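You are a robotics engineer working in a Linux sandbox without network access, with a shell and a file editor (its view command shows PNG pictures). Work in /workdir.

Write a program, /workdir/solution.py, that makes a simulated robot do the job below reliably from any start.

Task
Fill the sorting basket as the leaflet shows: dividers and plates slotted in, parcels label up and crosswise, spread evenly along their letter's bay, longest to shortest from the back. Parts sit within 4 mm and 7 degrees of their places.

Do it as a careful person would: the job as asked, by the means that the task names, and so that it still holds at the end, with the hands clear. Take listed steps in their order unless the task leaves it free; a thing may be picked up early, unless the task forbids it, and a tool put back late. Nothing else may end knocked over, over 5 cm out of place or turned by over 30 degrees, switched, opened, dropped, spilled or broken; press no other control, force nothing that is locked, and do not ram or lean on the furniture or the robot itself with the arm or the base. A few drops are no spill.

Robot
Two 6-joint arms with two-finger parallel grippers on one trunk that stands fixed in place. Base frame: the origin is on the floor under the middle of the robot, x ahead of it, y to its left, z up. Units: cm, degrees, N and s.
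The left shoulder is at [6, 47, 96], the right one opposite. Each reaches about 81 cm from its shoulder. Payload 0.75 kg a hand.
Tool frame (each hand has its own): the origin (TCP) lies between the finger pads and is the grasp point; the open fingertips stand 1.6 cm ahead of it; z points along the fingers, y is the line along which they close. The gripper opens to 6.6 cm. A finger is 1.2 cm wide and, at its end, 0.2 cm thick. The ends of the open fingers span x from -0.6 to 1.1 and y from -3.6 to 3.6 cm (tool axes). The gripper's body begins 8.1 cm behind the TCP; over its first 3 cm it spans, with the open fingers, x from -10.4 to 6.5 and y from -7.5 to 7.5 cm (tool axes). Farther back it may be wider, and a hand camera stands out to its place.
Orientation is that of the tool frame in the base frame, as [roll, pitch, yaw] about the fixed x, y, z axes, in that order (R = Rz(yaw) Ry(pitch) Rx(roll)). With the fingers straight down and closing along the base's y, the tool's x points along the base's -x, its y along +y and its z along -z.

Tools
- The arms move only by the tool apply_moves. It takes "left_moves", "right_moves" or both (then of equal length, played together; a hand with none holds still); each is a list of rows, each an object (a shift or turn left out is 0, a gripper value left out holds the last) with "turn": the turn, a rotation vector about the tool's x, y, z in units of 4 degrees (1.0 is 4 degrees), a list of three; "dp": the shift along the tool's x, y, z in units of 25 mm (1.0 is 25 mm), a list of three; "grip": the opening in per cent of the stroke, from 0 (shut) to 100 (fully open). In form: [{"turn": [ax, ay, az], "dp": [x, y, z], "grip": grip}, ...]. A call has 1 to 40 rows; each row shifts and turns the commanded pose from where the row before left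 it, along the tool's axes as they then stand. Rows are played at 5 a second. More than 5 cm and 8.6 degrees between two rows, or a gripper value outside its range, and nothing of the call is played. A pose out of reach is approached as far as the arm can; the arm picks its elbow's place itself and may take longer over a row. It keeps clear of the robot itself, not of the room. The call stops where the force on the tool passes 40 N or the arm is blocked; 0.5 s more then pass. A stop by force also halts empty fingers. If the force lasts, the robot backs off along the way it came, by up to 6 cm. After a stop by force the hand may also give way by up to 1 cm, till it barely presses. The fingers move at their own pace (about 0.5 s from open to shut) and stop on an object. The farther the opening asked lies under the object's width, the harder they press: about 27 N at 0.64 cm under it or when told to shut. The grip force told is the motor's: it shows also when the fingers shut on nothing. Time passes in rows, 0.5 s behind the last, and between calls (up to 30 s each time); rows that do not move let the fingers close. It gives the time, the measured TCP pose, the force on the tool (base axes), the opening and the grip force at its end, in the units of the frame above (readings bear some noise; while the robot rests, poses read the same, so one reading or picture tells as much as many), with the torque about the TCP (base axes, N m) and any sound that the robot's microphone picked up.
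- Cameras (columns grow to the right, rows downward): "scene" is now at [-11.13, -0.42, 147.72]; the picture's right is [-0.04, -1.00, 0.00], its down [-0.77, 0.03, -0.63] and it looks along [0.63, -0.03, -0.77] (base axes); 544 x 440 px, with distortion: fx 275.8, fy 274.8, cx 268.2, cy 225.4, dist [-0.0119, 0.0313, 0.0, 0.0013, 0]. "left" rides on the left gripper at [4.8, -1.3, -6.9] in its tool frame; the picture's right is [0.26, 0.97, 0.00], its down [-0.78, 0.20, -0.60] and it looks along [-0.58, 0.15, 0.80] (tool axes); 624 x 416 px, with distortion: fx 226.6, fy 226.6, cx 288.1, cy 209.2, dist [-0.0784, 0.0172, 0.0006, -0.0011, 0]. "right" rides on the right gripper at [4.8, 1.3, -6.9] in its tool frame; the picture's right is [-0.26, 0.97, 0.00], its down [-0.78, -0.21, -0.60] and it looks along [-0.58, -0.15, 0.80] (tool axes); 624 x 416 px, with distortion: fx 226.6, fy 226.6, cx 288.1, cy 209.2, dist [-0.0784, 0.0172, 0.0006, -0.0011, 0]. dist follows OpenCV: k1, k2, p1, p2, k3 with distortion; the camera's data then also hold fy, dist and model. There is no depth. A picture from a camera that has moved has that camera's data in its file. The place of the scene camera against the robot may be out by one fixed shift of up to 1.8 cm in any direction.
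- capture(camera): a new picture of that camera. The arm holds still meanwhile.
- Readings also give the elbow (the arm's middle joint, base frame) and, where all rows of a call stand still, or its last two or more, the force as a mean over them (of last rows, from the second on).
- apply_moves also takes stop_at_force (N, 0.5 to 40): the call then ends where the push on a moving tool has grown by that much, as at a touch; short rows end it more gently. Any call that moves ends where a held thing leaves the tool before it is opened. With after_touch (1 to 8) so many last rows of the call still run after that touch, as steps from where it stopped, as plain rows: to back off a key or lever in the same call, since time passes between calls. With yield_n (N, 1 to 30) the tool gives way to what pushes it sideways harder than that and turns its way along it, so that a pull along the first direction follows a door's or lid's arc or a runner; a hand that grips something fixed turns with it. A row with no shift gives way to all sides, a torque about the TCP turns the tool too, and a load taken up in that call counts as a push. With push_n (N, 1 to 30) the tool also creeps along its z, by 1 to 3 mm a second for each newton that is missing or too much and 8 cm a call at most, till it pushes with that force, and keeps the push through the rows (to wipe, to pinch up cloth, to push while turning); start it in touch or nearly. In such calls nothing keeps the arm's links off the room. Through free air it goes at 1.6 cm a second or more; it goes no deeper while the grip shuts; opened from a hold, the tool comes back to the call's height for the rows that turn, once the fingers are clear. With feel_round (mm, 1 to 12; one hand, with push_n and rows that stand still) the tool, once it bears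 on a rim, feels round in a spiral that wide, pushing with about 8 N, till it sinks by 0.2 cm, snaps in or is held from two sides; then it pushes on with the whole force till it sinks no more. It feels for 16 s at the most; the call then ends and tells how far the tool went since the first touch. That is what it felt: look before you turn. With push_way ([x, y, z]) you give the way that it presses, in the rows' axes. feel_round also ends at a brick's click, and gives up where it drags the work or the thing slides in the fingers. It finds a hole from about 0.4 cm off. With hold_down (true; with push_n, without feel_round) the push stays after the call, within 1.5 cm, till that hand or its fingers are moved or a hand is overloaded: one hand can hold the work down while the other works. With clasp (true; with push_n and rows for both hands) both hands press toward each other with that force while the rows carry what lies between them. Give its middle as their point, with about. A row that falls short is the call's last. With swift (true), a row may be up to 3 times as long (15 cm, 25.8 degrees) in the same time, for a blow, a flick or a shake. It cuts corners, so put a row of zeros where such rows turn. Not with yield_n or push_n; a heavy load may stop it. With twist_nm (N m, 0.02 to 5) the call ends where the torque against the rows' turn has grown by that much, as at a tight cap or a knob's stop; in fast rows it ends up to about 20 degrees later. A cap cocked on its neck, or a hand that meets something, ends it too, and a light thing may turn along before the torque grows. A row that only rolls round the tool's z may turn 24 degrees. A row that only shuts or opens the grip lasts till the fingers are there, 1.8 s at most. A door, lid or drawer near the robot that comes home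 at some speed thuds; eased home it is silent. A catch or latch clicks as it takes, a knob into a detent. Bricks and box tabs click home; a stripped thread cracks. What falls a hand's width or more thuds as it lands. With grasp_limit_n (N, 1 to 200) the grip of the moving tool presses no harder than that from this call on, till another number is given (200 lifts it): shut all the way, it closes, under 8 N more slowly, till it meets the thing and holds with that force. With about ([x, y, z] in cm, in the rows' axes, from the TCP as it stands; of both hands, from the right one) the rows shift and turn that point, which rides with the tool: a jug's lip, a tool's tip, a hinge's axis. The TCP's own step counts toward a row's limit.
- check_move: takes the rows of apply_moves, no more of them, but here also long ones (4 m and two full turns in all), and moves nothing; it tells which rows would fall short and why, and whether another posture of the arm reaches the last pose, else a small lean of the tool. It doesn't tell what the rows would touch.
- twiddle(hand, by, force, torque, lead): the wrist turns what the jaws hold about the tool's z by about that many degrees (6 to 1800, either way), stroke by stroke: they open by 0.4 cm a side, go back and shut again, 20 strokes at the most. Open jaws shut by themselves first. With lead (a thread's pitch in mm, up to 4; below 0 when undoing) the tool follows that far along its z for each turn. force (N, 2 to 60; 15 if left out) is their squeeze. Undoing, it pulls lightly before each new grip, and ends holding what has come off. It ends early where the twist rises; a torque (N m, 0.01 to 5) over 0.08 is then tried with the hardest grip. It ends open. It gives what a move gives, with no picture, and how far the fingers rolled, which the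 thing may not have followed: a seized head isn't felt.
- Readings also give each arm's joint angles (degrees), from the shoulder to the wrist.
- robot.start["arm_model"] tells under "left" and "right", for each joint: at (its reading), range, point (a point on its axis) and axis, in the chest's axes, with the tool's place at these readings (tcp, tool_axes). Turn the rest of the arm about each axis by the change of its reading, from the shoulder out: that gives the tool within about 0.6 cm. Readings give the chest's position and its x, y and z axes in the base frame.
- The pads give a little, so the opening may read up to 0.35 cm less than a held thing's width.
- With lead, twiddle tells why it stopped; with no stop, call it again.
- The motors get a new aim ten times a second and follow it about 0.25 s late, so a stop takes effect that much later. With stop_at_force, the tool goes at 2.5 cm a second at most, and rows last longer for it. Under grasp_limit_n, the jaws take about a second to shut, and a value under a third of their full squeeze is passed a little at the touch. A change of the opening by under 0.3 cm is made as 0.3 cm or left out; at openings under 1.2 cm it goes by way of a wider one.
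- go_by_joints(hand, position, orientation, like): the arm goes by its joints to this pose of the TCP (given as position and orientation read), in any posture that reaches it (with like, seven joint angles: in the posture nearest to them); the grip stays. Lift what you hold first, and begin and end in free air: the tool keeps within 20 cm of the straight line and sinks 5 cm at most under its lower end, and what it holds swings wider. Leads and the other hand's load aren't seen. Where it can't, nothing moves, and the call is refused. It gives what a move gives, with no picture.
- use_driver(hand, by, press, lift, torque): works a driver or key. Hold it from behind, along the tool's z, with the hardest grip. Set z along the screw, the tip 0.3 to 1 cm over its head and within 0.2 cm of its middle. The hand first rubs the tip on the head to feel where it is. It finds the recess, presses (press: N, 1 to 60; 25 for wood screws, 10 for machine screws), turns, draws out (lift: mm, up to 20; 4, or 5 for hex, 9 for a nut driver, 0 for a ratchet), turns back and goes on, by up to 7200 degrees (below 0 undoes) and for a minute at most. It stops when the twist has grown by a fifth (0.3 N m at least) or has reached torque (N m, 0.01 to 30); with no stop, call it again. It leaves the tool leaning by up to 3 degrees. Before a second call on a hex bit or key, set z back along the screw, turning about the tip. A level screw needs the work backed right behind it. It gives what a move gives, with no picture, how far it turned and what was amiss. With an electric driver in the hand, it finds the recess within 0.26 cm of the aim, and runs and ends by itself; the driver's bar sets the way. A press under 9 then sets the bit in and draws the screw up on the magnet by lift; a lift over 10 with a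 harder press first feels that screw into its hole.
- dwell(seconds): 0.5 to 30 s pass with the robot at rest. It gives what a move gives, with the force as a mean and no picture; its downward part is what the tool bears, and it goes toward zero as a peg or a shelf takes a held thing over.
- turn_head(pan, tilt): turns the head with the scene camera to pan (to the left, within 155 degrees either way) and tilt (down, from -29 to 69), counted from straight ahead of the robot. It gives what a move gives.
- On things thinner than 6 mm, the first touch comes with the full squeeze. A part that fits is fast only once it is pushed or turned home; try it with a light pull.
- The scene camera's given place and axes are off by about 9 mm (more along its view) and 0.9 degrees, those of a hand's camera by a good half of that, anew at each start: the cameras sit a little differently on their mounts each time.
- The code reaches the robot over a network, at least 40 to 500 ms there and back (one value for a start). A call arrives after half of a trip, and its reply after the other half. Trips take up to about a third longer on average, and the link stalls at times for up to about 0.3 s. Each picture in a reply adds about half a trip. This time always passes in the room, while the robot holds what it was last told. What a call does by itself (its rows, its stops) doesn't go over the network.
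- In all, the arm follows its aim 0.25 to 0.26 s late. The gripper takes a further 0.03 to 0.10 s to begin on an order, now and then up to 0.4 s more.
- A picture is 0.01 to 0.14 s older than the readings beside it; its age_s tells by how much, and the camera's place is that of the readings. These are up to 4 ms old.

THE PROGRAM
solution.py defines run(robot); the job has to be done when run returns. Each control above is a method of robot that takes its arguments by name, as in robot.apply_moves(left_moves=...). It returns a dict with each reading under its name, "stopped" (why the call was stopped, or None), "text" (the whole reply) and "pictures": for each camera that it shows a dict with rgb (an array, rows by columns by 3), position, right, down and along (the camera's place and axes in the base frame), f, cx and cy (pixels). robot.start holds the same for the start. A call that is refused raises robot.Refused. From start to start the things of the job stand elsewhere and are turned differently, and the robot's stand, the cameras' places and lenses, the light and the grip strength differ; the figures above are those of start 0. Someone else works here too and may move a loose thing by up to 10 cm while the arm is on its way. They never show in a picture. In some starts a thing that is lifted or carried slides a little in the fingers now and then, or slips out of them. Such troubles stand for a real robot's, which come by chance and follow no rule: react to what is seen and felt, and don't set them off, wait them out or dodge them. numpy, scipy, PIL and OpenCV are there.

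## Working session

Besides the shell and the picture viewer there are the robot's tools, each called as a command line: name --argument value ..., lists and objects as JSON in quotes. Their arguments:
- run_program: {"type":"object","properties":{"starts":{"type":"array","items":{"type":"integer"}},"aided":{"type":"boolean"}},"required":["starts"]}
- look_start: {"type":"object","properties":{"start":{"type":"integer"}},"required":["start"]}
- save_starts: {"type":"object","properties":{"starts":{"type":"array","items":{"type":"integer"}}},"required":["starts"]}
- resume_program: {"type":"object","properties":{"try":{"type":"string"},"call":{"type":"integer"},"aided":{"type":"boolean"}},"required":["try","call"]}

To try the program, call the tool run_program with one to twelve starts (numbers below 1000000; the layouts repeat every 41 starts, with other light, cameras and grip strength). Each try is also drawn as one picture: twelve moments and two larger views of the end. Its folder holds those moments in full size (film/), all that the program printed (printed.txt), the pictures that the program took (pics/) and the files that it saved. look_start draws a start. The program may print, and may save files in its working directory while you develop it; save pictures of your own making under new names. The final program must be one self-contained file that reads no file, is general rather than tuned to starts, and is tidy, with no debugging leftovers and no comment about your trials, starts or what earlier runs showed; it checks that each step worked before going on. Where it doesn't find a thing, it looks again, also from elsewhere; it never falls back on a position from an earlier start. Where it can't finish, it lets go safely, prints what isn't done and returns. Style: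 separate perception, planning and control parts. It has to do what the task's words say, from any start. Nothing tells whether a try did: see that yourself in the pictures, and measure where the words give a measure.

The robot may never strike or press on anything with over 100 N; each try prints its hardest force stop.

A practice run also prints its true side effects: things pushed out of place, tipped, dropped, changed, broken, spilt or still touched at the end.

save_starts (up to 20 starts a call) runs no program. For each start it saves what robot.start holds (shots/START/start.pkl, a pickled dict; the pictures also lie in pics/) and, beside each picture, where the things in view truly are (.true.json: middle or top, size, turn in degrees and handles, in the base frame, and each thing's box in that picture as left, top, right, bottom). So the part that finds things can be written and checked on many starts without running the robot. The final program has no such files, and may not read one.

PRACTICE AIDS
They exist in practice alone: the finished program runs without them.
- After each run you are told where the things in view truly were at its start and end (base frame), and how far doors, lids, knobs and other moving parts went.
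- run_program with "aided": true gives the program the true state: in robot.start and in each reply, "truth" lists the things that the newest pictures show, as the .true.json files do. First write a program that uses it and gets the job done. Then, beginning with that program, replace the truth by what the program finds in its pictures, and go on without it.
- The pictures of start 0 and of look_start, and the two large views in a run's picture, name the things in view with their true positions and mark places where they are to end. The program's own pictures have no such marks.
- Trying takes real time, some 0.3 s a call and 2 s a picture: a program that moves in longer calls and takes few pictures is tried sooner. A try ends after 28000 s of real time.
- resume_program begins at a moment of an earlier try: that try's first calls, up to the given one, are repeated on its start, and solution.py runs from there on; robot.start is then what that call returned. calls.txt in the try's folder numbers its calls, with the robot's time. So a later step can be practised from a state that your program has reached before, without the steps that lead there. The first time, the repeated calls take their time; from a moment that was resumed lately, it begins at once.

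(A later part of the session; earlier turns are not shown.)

View /workdir/tmp/a.png

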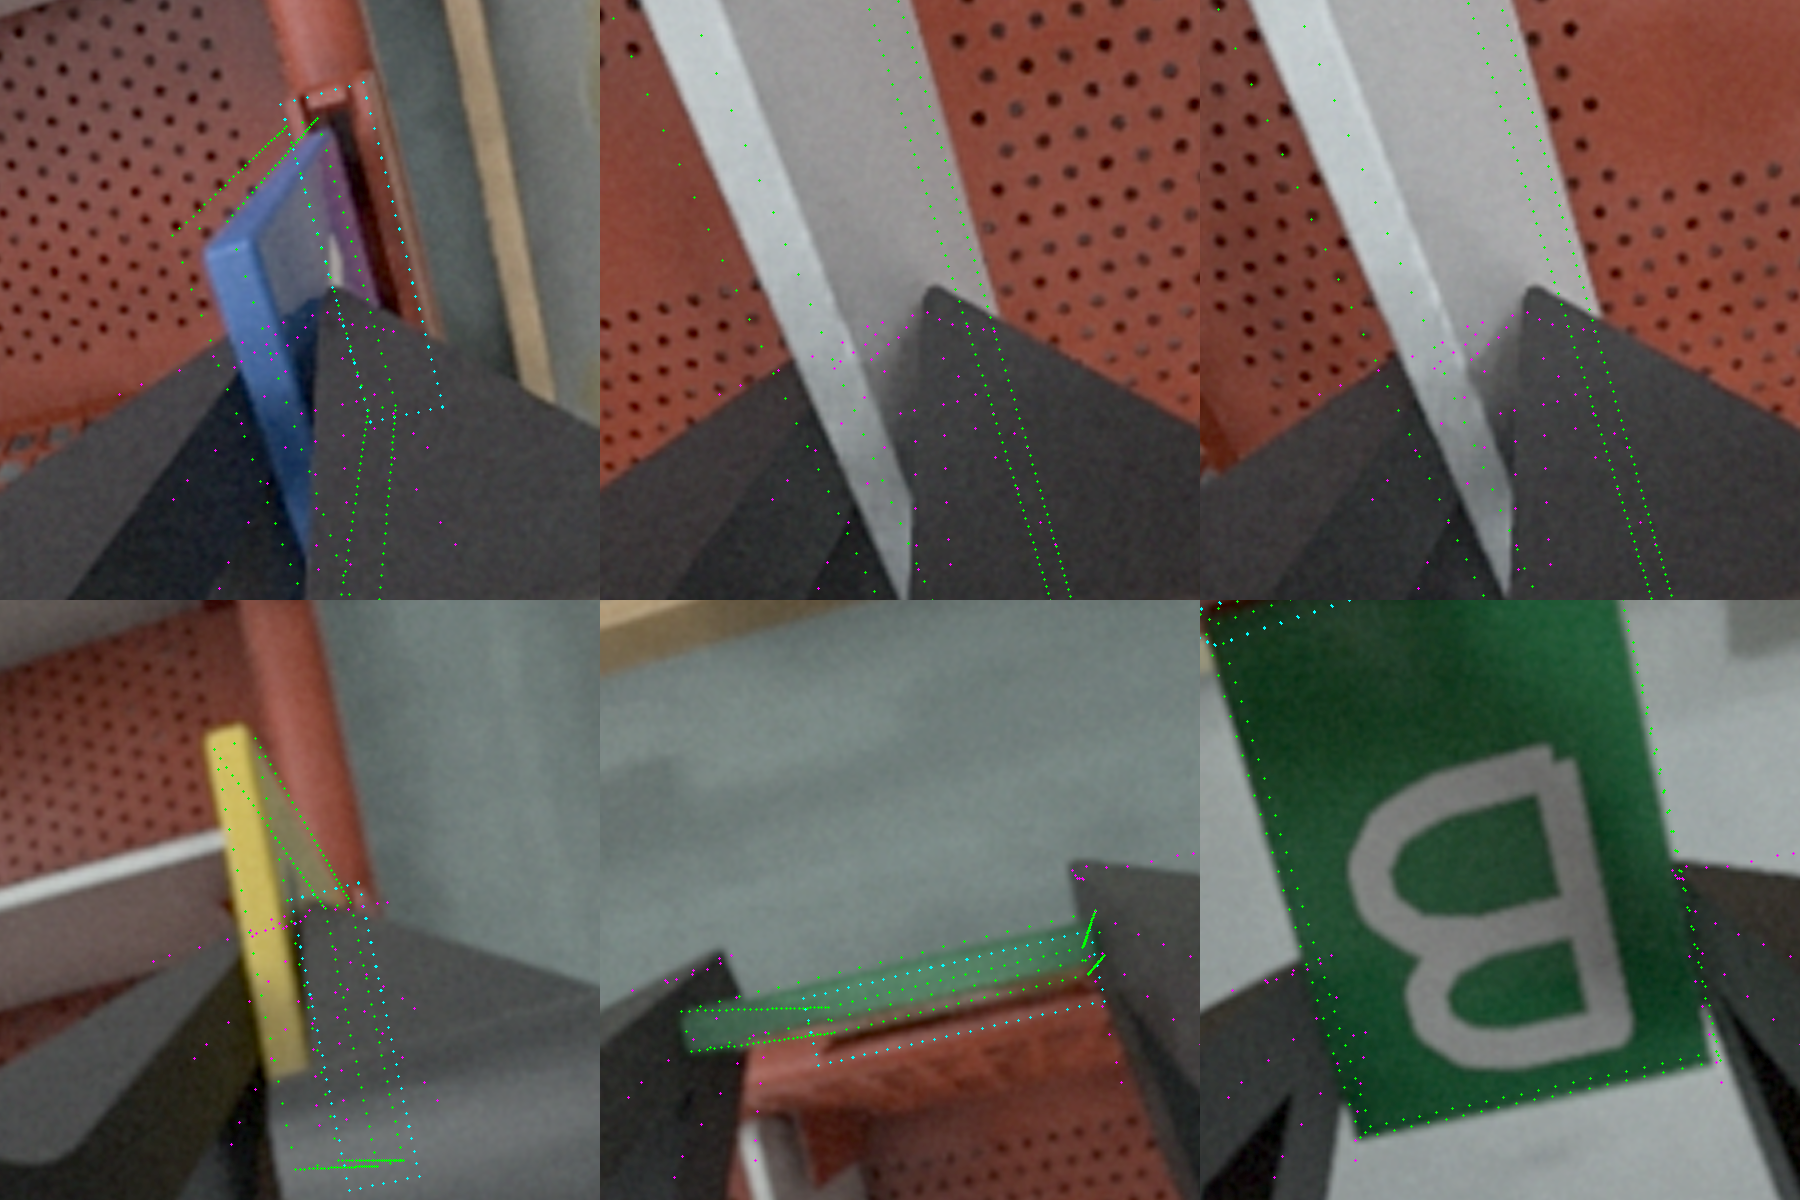

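```bash
cd /workdir && wc -l src/* dev/*.py && cat src/10_geometry.py src/20_robot.py
```

```text
   122 src/10_geometry.py
   122 src/20_robot.py
    98 src/30_kit.py
    52 src/35_world.py
   150 src/40_views.py
   171 src/42_basket.py
    88 src/50_routes.py
   308 src/52_grips.py
   138 src/60_arm.py
   162 src/62_rig.py
   146 src/64_handling.py
    60 dev/aid.py
    83 dev/base.py
    20 dev/carve.py
    21 dev/crop.py
    19 dev/e1.py
    22 dev/e2.py
    45 dev/e3.py
    16 dev/e4.py
    21 dev/e5.py
     8 dev/e6.py
    19 dev/e7.py
    29 dev/e8.py
    29 dev/e9.py
    22 dev/fake.py
    19 dev/fric.py
    31 dev/geo.py
    32 dev/harness.py
    29 dev/kfit.py
    27 dev/kfit2.py
    21 dev/kfit3.py
    18 dev/kin0.py
    38 dev/lat0.py
    37 dev/lat1.py
    25 dev/leaf.py
    17 dev/leaf2.py
    40 dev/leaf3.py
    32 dev/lib.py
    10 dev/plot.py
    15 dev/t1.py
    29 dev/t2.py
    14 dev/t3.py
    11 dev/truth.py
  2416 total
"""Fill the sorting basket as its leaflet shows.

Lengths are in cm and angles in degrees. A pose is a 4 x 4 matrix, and most helpers also take stacks of poses.
The file has five parts: geometry and models, perception, planning, control, and the job itself.
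"""
import functools
import itertools
from dataclasses import dataclass, field

import cv2
import numpy as np
from scipy import ndimage
from scipy.optimize import least_squares, linear_sum_assignment
from scipy.spatial import cKDTree
from scipy.spatial.transform import Rotation


class Trouble(Exception):
    """A step could not be done as planned."""


# ======================================================================================================================
# Geometry
# ======================================================================================================================

def shift(x=0.0, y=0.0, z=0.0):
    """The pose that only shifts."""
    x, y, z = np.broadcast_arrays(x, y, z)
    out = np.tile(np.eye(4), x.shape + (1, 1))
    out[..., :3, 3] = np.stack([x, y, z], axis=-1)
    return out


def turn(axis, angle):
    """The pose that only turns, about the axis 'x', 'y' or 'z'."""
    angle = np.radians(angle)
    i, j = {"x": (1, 2), "y": (2, 0), "z": (0, 1)}[axis]
    out = np.tile(np.eye(4), np.shape(angle) + (1, 1))
    out[..., i, i] = out[..., j, j] = np.cos(angle)
    out[..., j, i] = np.sin(angle)
    out[..., i, j] = -np.sin(angle)
    return out


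def make_pose(rotation, position):
    out = np.eye(4)
    out[:3, :3], out[:3, 3] = rotation, position
    return out


def flat_pose(x, y, z, yaw):
    return shift(x, y, z) @ turn("z", yaw)


def from_vector(vector):
    """The pose of a shift and a rotation vector."""
    return make_pose(Rotation.from_rotvec(vector[3:], degrees=True).as_matrix(), vector[:3])


def to_vector(pose):
    return np.r_[pose[:3, 3], Rotation.from_matrix(pose[:3, :3]).as_rotvec(degrees=True)]


def inverse(pose):
    out = np.zeros_like(pose)
    out[..., :3, :3] = np.swapaxes(pose[..., :3, :3], -1, -2)
    out[..., :3, 3:] = -out[..., :3, :3] @ pose[..., :3, 3:]
    out[..., 3, 3] = 1
    return out


def apply(pose, points):
    return np.asarray(points) @ np.swapaxes(pose[..., :3, :3], -1, -2) + pose[..., None, :3, 3]


def yaw_of(pose):
    return np.degrees(np.arctan2(pose[..., 1, 0], pose[..., 0, 0]))


def wrap(angle, period=360.0):
    return (angle + period / 2) % period - period / 2


def unit(vector):
    return vector / np.linalg.norm(vector, axis=-1, keepdims=True)


def difference(a, b):
    """How far two poses lie apart, as a length and an angle."""
    vector = to_vector(inverse(a) @ b)
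    return np.linalg.norm(vector[:3]), np.linalg.norm(vector[3:])


def blend(a, b, step=0.5, angle=3.0):
    """Poses along the straight way from a to b, without a."""
    length, swing = difference(a, b)
    count = int(max(length / step, swing / angle)) + 1
    vector = to_vector(inverse(a) @ b)
    return np.array([a @ from_vector(vector * k / count) for k in range(1, count + 1)])


def grid(*axes):
    """All combinations of the values on the axes, as one array for each axis."""
    return [values.ravel() for values in np.meshgrid(*axes, indexing="ij")]


def box_edges(low, high, spacing):
    """Points on the edges of a box."""
    points = np.column_stack(grid(*[np.linspace(a, b, int(np.ceil((b - a) / spacing)) + 1) for a, b in zip(low, high)]))
    return points[(np.isclose(points, low) | np.isclose(points, high)).sum(axis=1) >= 2]


def box_corners(half):
    return np.column_stack(grid((-1, 1), (-1, 1), (-1, 1))) * half


def box_distance(points, low, high):
    """The distance of points from a box, below zero inside it."""
    beyond = np.maximum(low - points, points - high)
    return np.linalg.norm(np.maximum(beyond, 0), axis=-1) + np.minimum(beyond.max(axis=-1), 0)


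# ======================================================================================================================
# Model of the robot
# ======================================================================================================================

HANDS = ("left", "right")
SIDE = {"left": 1, "right": -1}
SHOULDER = {hand: np.array([6.0, 47.0 * SIDE[hand], 96.0]) for hand in HANDS}
ELBOW_OFFSET, UPPER_ARM, FOREARM, WRIST_TO_TCP = 5.96, 30.0, 30.0, 19.98
JOINT_LOW = np.array([-100.0, -95.0, 27.0, -130.0, 12.0, -170.0])
JOINT_HIGH = np.array([100.0, 66.0, 160.0, 130.0, 120.0, 170.0])
JOINT_LEVER = np.array([1.0, 1.0, 0.6, 0.35, 0.35, 0.15])  # cm that the hand moves for one degree, roughly
LINK_MASSES = ((0.8, 1.6, 21.0), (0.79, 0.0, 10.6), (0.32, 0.0, 25.2), (0.41, 0.0, 4.6), (0.7, -2.0, 9.5))  # kg, x, z
PLATFORM_FRONT, PLATFORM_TOP = 20.0, 84.0

FULL_OPENING, FINGERTIP = 6.6, 1.6
# Cross-sections of a finger: z, least x, greatest x, and how far its outside lies beyond half the opening.
FINGER = np.array([(-7.4, -2.6, 2.6, 3.1), (-5.0, -2.6, 2.6, 2.7), (-4.0, -2.3, 2.3, 2.55), (-3.0, -2.1, 2.0, 2.15),
                   (-2.0, -1.8, 1.9, 1.75), (-1.0, -1.3, 1.6, 1.35), (0.0, -0.75, 1.25, 0.85), (1.0, -0.5, 0.85, 0.4),
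                   (1.6, -0.35, 0.7, 0.15)])


def other(hand):
    return HANDS[1 - HANDS.index(hand)]


def read_tool(reply, hand):
    """The tool pose as the robot reads it."""
    rotation = Rotation.from_euler("xyz", reply[hand + "_orientation"], degrees=True)
    return make_pose(rotation.as_matrix(), reply[hand + "_position"])


def link_frames(hand, joints):
    """The frames of the six links, each with its origin on its joint."""
    q, sign = np.moveaxis(np.asarray(joints, float), -1, 0), -SIDE[hand]
    steps = (shift(*SHOULDER[hand]) @ turn("z", sign * q[0]), turn("y", q[1]),
             shift(ELBOW_OFFSET, 0, UPPER_ARM) @ turn("y", q[2]), shift(z=FOREARM) @ turn("z", sign * q[3]),
             turn("y", q[4]), turn("z", sign * q[5]))
    return list(itertools.accumulate(steps, np.matmul))


def tool_pose(hand, joints):
    return link_frames(hand, joints)[-1] @ shift(z=WRIST_TO_TCP)


def solve_joints(hand, tool):
    """The joint angles for a tool pose, with the elbow up; not a number where it is out of reach."""
    wrist = tool[..., :3, 3] - WRIST_TO_TCP * tool[..., :3, 2] - SHOULDER[hand]
    upper, bend = np.hypot(ELBOW_OFFSET, UPPER_ARM), np.arctan2(ELBOW_OFFSET, UPPER_ARM)
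    cosine = ((wrist ** 2).sum(axis=-1) - upper ** 2 - FOREARM ** 2) / (2 * upper * FOREARM)
    elbow = np.arccos(np.where(abs(cosine) < 1.001, np.clip(cosine, -1, 1), np.nan))
    waist = np.arctan2(wrist[..., 1], wrist[..., 0])
    shoulder = (np.arctan2(np.hypot(wrist[..., 0], wrist[..., 1]), wrist[..., 2]) - bend
                - np.arctan2(FOREARM * np.sin(elbow), upper + FOREARM * np.cos(elbow)))
    rest = inverse(turn("z", np.degrees(waist)) @ turn("y", np.degrees(shoulder + elbow + bend))) @ tool
    sign = -SIDE[hand]
    return np.degrees(np.stack([sign * waist, shoulder, elbow + bend,
                                sign * np.arctan2(rest[..., 1, 2], rest[..., 0, 2]),
                                np.arccos(np.clip(rest[..., 2, 2], -1, 1)),
                                sign * np.arctan2(rest[..., 2, 1], -rest[..., 2, 0])], axis=-1))


def joint_room(joints):
    """The degrees left to the nearest end of a joint's working range, far below zero for a pose out of reach."""
    return np.nan_to_num(np.minimum(joints - JOINT_LOW, JOINT_HIGH - joints).min(axis=-1), nan=-99.0)


def gravity_moments(hand, joints):
    """The moment of the arm's weight about each joint, in kg cm."""
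    frames, sign = link_frames(hand, joints), -SIDE[hand]
    moments = np.zeros(np.shape(joints))
    for link, (mass, x, z) in enumerate(LINK_MASSES, start=1):
        centre = (frames[link] @ [x, 0, z, 1])[..., :3]
        for joint in range(link + 1):
            axis = frames[joint][..., :3, 1] if joint in (1, 2, 4) else sign * frames[joint][..., :3, 2]
            moments[..., joint] += mass * (np.cross(centre - frames[joint][..., :3, 3], [0, 0, -1]) * axis).sum(-1)
    return moments


def body_boxes(hand):
    """Boxes round the gripper's rail, camera, camera stalk, motor, rear housing and wrist, in the tool frame."""
    near, far = sorted((-0.3 * SIDE[hand], -2.7 * SIDE[hand]))
    return np.array([[(-2.1, -7.7, -9.8), (2.1, 7.7, -7.4)], [(4.2, near, -9.3), (6.4, far, -7.2)],
                     [(1.0, near, -11.0), (5.5, far, -8.6)], [(-6.0, -2.3, -13.7), (1.5, 2.3, -9.0)],
                     [(-11.5, -2.3, -13.7), (-6.0, 2.3, -9.7)], [(-2.8, -2.8, -23.0), (2.8, 2.8, -13.7)]])


def finger_section(z):
    return [np.interp(z, FINGER[:, 0], FINGER[:, k]) for k in (1, 2, 3)]


def finger_points(opening):
    """Points on the edges of both fingers, for one opening or for many."""
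    z = np.r_[np.arange(-7.4, 0, 0.8), np.arange(0, FINGERTIP + 0.1, 0.4)]
    low, high, outside = finger_section(z)
    edges = ((low, 0 * z), (high, 0 * z), (low, outside), (high, outside), ((low + high) / 2, outside))
    points = np.vstack([np.column_stack([x, y, z]) for x, y in edges])
    points = points + np.multiply.outer(opening, [[0, 0.5, 0]])
    return np.concatenate([points, points * [1, -1, 1]], axis=-2)


BODY_POINTS = {hand: np.vstack([box_edges(low, high, 0.8 if high[2] > -13 else 2.0) for low, high in body_boxes(hand)])
               for hand in HANDS}


def gripper_points(hand, opening):
    fingers = finger_points(opening)
    body = np.broadcast_to(BODY_POINTS[hand], fingers.shape[:-2] + BODY_POINTS[hand].shape)
    return np.concatenate([fingers, body], axis=-2)


def gripper_distance(hand, points, narrowest, widest):
    """The distance of points in the tool frame from a gripper whose fingers move between two openings."""
    x, y, z = np.moveaxis(points, -1, 0)
    low, high, outside = finger_section(z)
    beyond = np.stack([np.maximum(low - x, x - high), np.maximum(narrowest / 2 - abs(y), abs(y) - widest / 2 - outside),
                       np.maximum(FINGER[0, 0] - z, z - FINGERTIP)])
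    distance = 0.93 * np.linalg.norm(np.maximum(beyond, 0), axis=0)
    for box in body_boxes(hand):
        distance = np.minimum(distance, box_distance(points, *box))
    return distance
```

```bash
cd /workdir && cat src/30_kit.py src/35_world.py src/40_views.py
```

```text
# ======================================================================================================================
# Model of the kit
#
# The basket frame lies on the middle of the basket's floor, with x to its back and y to its left. The frame of a part
# lies in its middle: x along its length, y across it, z up, so that a parcel's letter stands upright toward +y.
# ======================================================================================================================

TABLE_TOP, BOARD_TOP, BASKET_FLOOR = 75.0, 75.8, 76.2
BOARD_HALF, LIP_HALF, BASKET_ON_BOARD = np.array([19.0, 44.0]), np.array([0.5, 44.0, 1.5]), 1.2
LEAFLET_FOOT, LEAFLET_SIDE, LEAFLET_SLOPE, LEAFLET_TOP = 23.0, 8.0, 1.8, 103.0  # from the middle of the board
FLOOR_HALF, RIM_HALF, RIM_TOP = np.array([12.3, 16.3]), np.array([15.7, 19.6]), 10.7
RIM_PINCH = (-14.9, 0.0, 9.7)
SLOT_Y, RIB_TOP = 5.57, 5.75
POCKET_X, POCKET_TOP, POCKET_FLOOR = 15.1, 12.4, 10.6
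BAY_Y = {"A": 11.17, "B": 0.0, "C": -11.17}
HOLE_STEP = np.array([0.78, 0.39])


@dataclass(eq=False)
class Part:
    name: str
    kind: str
    size: np.ndarray
    place: np.ndarray  # in the basket frame
    letter: str = ""


def divider(name, y):
    return Part(name, "divider", np.array([27.2, 0.4, 7.8]), flat_pose(0, y, 3.9, 0))


def plate(letter):
    place = flat_pose(POCKET_X, BAY_Y[letter], POCKET_FLOOR + 2.75, -90)
    return Part(f"plate {letter}", "plate", np.array([4.0, 0.4, 5.5]), place, letter)


def parcel(name, letter, x, *size):
    return Part(f"{name} parcel", "parcel", np.array(size), flat_pose(x, BAY_Y[letter], size[2] / 2, -90), letter)


# What the leaflet shows, in the order of its steps.
DIVIDERS = [divider("left divider", SLOT_Y), divider("right divider", -SLOT_Y)]
PLATES = [plate("A"), plate("B"), plate("C")]
PARCELS = [parcel("thick", "A", 8.68, 8.9, 4.9, 4.0), parcel("flat", "A", 1.68, 7.7, 4.1, 1.9),
           parcel("tiny", "A", -9.48, 4.7, 2.9, 1.8), parcel("roll", "A", -4.3, 6.5, 3.0, 2.4),
           parcel("long", "B", 7.9, 9.1, 4.5, 3.0), parcel("short", "B", -0.03, 6.9, 3.9, 2.6),
           parcel("slim", "B", -7.9, 5.5, 2.9, 2.0), parcel("wide", "C", 7.98, 8.5, 5.3, 2.6),
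           parcel("square", "C", -0.12, 6.1, 4.9, 3.2), parcel("stubby", "C", -8.03, 4.9, 3.3, 2.8)]
PARTS = DIVIDERS + PLATES + PARCELS


def is_hole(index):
    """Whether the basket's floor has a hole at these (row, half column) numbers; its middle has a blank patch."""
    row, column = np.moveaxis(index, -1, 0)
    blank = (row >= -2) & (row <= 3) & (column >= -12) & (column <= 14)
    return (abs(row) <= 14) & (abs(column) <= 38) & ((row + column) % 2 == 0) & ~blank


def basket_height(x, y):
    """The height of the basket over its floor at places in its frame, and not a number beside it."""
    corner = 1.5
    beyond = np.hypot(np.maximum(abs(x) - FLOOR_HALF[0] + corner, 0), np.maximum(abs(y) - FLOOR_HALF[1] + corner, 0))
    height = np.interp(beyond - corner, [0, 1.7, 2.0, 3.45], [0, 8.9, RIM_TOP, RIM_TOP], right=np.nan)
    height = np.where((abs(x) < 5.4) & (height > 10), 11.3, height)
    height = np.where((abs(x) > 11.6) & (abs(abs(y) - SLOT_Y) < 0.5), np.maximum(height, RIB_TOP), height)
    pocket = (abs(x - POCKET_X) < 0.6) & (abs(wrap(y, BAY_Y["A"])) < 2.35) & (abs(y) < 15)
    return np.where(pocket, POCKET_TOP, height)


def rounded_outline(half, radius, z):
    """Points round a level rectangle with round corners."""
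    angle = np.radians(np.linspace(0, 90, 4))
    quarter = np.column_stack([half[0] - radius + radius * np.cos(angle), half[1] - radius + radius * np.sin(angle)])
    flat = np.vstack([quarter * signs for signs in ((1, 1), (-1, 1), (-1, -1), (1, -1))])
    return np.column_stack([flat, np.full(len(flat), z)])


BASKET_SHAPE = np.vstack([rounded_outline(RIM_HALF, 4.0, RIM_TOP - 0.2), rounded_outline(FLOOR_HALF + 0.2, 1.5, -0.4)])


def shape_of(part):
    """Points whose hull is the part."""
    half = part.size / 2
    if part.kind == "parcel":
        return np.vstack([rounded_outline(half - inset, 0.45 - inset, sign * (half[2] - drop))
                          for inset, drop in ((0.0, 0.45), (0.13, 0.13), (0.4, 0.0)) for sign in (-1, 1)])
    corners = box_corners(half)
    if part.kind == "divider":
        corners[corners[:, 2] < 0, 0] *= 0.89
    return corners


def stand_of(part, pose):
    """The wooden stand that holds a divider or a plate at first, as a pose and half its size."""
    half = np.array([11.0, 1.1, 1.0]) if part.kind == "divider" else np.array([2.5, 1.0, 0.7])
    return flat_pose(*pose[:2, 3], BOARD_TOP + half[2], yaw_of(pose)), half


class World:
    """What is known of the room: where the basket stands and where each part lies."""

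    def __init__(self, basket):
        self.home = self.basket = basket
        self.poses = {}  # of the parts that are at rest
        self.stands = []  # each as a pose and half its size

    @property
    def board(self):
        return self.home @ shift(-BASKET_ON_BOARD, 0, BOARD_TOP - BASKET_FLOOR)

    def target(self, part):
        return self.basket @ part.place

    def in_basket(self, pose):
        return (abs((inverse(self.basket) @ pose)[:2, 3]) < RIM_HALF).all()

    def move_basket(self, basket):
        """The basket has moved with all that is in it."""
        for part, pose in self.poses.items():
            if self.in_basket(pose):
                self.poses[part] = basket @ inverse(self.basket) @ pose
        self.basket = basket

    @staticmethod
    def _local(frame, places):
        return np.moveaxis((places[..., :2] - frame[:2, 3]) @ frame[:2, :2], -1, 0)

    def ground(self, places):
        """The height of the table, the board or the basket's floor at these places."""
        height = np.full(places.shape[:-1], TABLE_TOP)
        for frame, half in ((self.board, BOARD_HALF), (self.basket, FLOOR_HALF)):
            x, y = self._local(frame, places)
            height = np.where((abs(x) < half[0]) & (abs(y) < half[1]), frame[2, 3], height)
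        return height

    def fixtures(self, places):
        """The height of the basket's walls, the leaflet and the robot's own stand, and 0 elsewhere."""
        wall = np.nan_to_num(basket_height(*self._local(self.basket, places)))
        x, y = self._local(self.board, places)
        leaflet = np.minimum(TABLE_TOP + (x - LEAFLET_FOOT) * LEAFLET_SLOPE, LEAFLET_TOP)
        shoulder = np.hypot(places[..., 0] - SHOULDER["left"][0], abs(places[..., 1]) - SHOULDER["left"][1])
        return np.max([(wall > 0) * (BASKET_FLOOR + wall), (x > LEAFLET_FOOT) * (y > LEAFLET_SIDE) * leaflet,
                       (places[..., 0] < PLATFORM_FRONT) * PLATFORM_TOP, (shoulder < 11) * 104.0], axis=0)

    def boxes(self, without=None):
        """The board's lip, the stands and the parts at rest, each as a pose and half its size."""
        lip = (self.board @ shift(BOARD_HALF[0], 0, LIP_HALF[2]), LIP_HALF)
        return [lip] + self.stands + [(pose, part.size / 2) for part, pose in self.poses.items() if part is not without]


# ======================================================================================================================
# Perception: pictures and outlines
# ======================================================================================================================

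class View:
    """A picture together with the pose of the camera that took it."""

    def __init__(self, picture, hand=None, opening=0.0):
        self.rgb = np.asarray(picture["rgb"])
        self.focal = np.array([picture["f"], picture.get("fy", picture["f"])])
        self.middle = np.array([picture["cx"], picture["cy"]])
        self.lens = np.asarray(picture.get("dist", np.zeros(5)), float)
        axes = Rotation.from_matrix(np.column_stack([picture["right"], picture["down"], picture["along"]]))
        self.told_pose = self.pose = make_pose(axes.as_matrix(), picture["position"])
        self.hand, self.opening = hand, opening
        self.tool = self.joints = None
        self.free = np.ones(self.rgb.shape[:2], np.uint8)

    @property
    def matrix(self):
        return np.array([[self.focal[0], 0, self.middle[0]], [0, self.focal[1], self.middle[1]], [0, 0, 1]])

    def flatten(self, points):
        """Where points of the room fall in an ideal camera of focal length 1."""
        local = apply(inverse(self.pose), points)
        return local[..., :2] / np.maximum(local[..., 2:], 1e-3)

    def project(self, points):
        x, y = np.moveaxis(np.clip(self.flatten(points), -5, 5), -1, 0)
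        k1, k2, p1, p2, k3 = self.lens
        r2 = np.minimum(x * x + y * y, 4.0)
        gain = 1 + r2 * (k1 + r2 * (k2 + r2 * k3))
        bent = np.stack([x * gain + 2 * p1 * x * y + p2 * (r2 + 2 * x * x),
                         y * gain + 2 * p2 * x * y + p1 * (r2 + 2 * y * y)], axis=-1)
        return bent * self.focal + self.middle

    def on_level(self, pixels, z):
        """Where the rays through these pixels meet a level plane."""
        flat = cv2.undistortPointsIter(np.asarray(pixels, float).reshape(-1, 1, 2), self.matrix, self.lens, None, None,
                                       (cv2.TERM_CRITERIA_COUNT, 20, 0))[:, 0]
        rays = np.column_stack([flat, np.ones(len(flat))]) @ self.pose[:3, :3].T
        return self.pose[:3, 3] + rays * ((z - self.pose[2, 3]) / np.minimum(rays[:, 2], -1e-3))[:, None]

    def cover(self, points, margin=0):
        """The pixels that the hull of these points covers."""
        mask = np.zeros(self.free.shape, np.uint8)
        ahead = points[apply(inverse(self.pose), points)[:, 2] > 0.3]
        if len(ahead) > 2:
            hull = cv2.convexHull(np.round(self.project(ahead) * 8).astype(np.int32))
            cv2.fillConvexPoly(mask, hull, 1, shift=3)
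            if margin:
                cv2.polylines(mask, [hull], True, 1, thickness=2 * margin, shift=3)
        return mask

    def mask_fingers(self):
        points = finger_points(self.opening)
        self.free = np.ones_like(self.free)
        for finger in np.split(points, 2):
            self.free[self.cover(apply(self.tool, finger), margin=5) > 0] = 0


def sample(image, pixels):
    """The values of a one-channel image at these pixels, and 0 outside it."""
    flat = pixels.reshape(-1, 2)
    values = ndimage.map_coordinates(image, (flat[:, 1], flat[:, 0]), order=1, output=np.float32)
    return values.reshape(pixels.shape[:-1])


def smoothed(view, sigma):
    return cv2.GaussianBlur(view.rgb.astype(np.float32), (0, 0), sigma)


def redness(view, sigma=0.8):
    """About 1 on the basket and 0 on everything else."""
    red, green, blue = cv2.split(smoothed(view, sigma))
    return np.clip(((red - green) / (red + green + 8) - 0.12) / 0.16, 0, 1) * (blue < red)


def outline_samples(view, points, count):
    """Points of the room that lie evenly round the outline of a hull, with the outward directions in the picture."""
    flat = view.flatten(points)
    order = cv2.convexHull((flat * 1000).astype(np.float32), returnPoints=False)[:, 0]
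    order = np.r_[order, order[0]]
    along = np.r_[0, np.cumsum(np.linalg.norm(np.diff(flat[order], axis=0), axis=1) + 1e-9)]
    stations = (np.arange(count) + 0.5) / count * along[-1]
    here, ahead = (np.column_stack([np.interp(stations + lead, along, axis) for axis in points[order].T])
                   for lead in (0, along[-1] * 1e-4))
    tangent = unit(view.project(ahead) - view.project(here) + 1e-12)
    return here, np.column_stack([tangent[:, 1], -tangent[:, 0]])


def find_edges(view, evidence, points, reach, count):
    """Looks across a hull's outline for the step in the evidence. Gives points, normals, edge pixels and contrasts."""
    here, normals = outline_samples(view, points, count)
    pixels = view.project(here)
    scale = view.focal[0] / np.linalg.norm(here - view.pose[:3, 3], axis=1)
    offsets = np.maximum(reach * scale, 3.0)[:, None] * np.linspace(-1, 1, 25)
    lines = pixels[:, None] + offsets[..., None] * normals[:, None]
    seen = sample(view.free, lines) > 0.99
    values = np.where(seen, sample(evidence, lines) - 0.5, 0)
    step = np.argmax(np.cumsum(values, axis=1) - 0.002 * abs(np.arange(25) - 12), axis=1).clip(0, 23)
    rows, inside = np.arange(count), np.arange(25) <= step[:, None]
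    before, after = values[rows, step], values[rows, step + 1]
    share = np.clip(before / np.maximum(before - after, 1e-6), 0, 1)
    found = offsets[rows, step] + share * (offsets[:, 1] - offsets[:, 0])
    contrast = np.minimum((values * inside).sum(1) / (step + 1), -(values * ~inside).sum(1) / (24 - step)) * 2
    visible = seen[:, 8:17].all(axis=1)
    contrast = np.where(seen[rows, step] & seen[rows, step + 1] & (step > 0) & (step < 23), contrast.clip(0, 1), 0)
    return here[visible], normals[visible], (pixels + found[:, None] * normals)[visible], contrast[visible]


@dataclass
class Fit:
    pose: np.ndarray
    agreement: float  # the share of the visible outline that lies on an edge
    seen: float  # the share of the outline that is visible


def fit_outline(views, evidences, shape, pose, doubt, reaches=(1.0, 0.6, 0.4, 0.3, 0.3), frame=np.eye(4), count=60):
    """Moves a convex shape until its outline lies on the edges of the evidence in all views.

    The doubt tells how far it may plausibly shift along and turn about the axes of the frame.
    """
    centre = make_pose(frame[:3, :3], pose[:3, 3])
    doubt, change = np.asarray(doubt, float), np.zeros(6)

    def moved(vector):
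        return centre @ from_vector(vector * doubt) @ inverse(centre) @ pose

    for reach in reaches:
        now = moved(change)
        nudged = np.array([now] + [moved(change + 1e-3 * axis) for axis in np.eye(6)]) @ inverse(now)
        gaps, slopes, weights = [], [], []
        for view, evidence in zip(views, evidences):
            here, normals, edges, contrast = find_edges(view, evidence, apply(now, shape), reach, count)
            size = np.linalg.norm(here - view.pose[:3, 3], axis=1) / view.focal[0]
            gap = ((edges - view.project(apply(nudged, here))) * normals).sum(axis=-1) * size
            gaps.append(gap[0])
            slopes.append((gap[0] - gap[1:]).T / 1e-3)
            weights.append(contrast / (0.12 ** 2 + size ** 2))
        gap, slope, weight = np.concatenate(gaps), np.vstack(slopes), np.concatenate(weights)
        step = np.zeros(6)
        for _ in range(4):
            robust = weight / (1 + ((gap - slope @ step) / (0.4 * reach)) ** 2) / 4
            step = np.linalg.solve((slope.T * robust) @ slope + np.eye(6), (slope.T * robust) @ gap - change)
        change = change + step
    on_edge = (weight > 0) * np.exp(-((gap - slope @ step) / 0.2) ** 2)
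    return Fit(moved(change), on_edge.mean() if len(gap) else 0.0, len(gap) / (count * len(views)))
```

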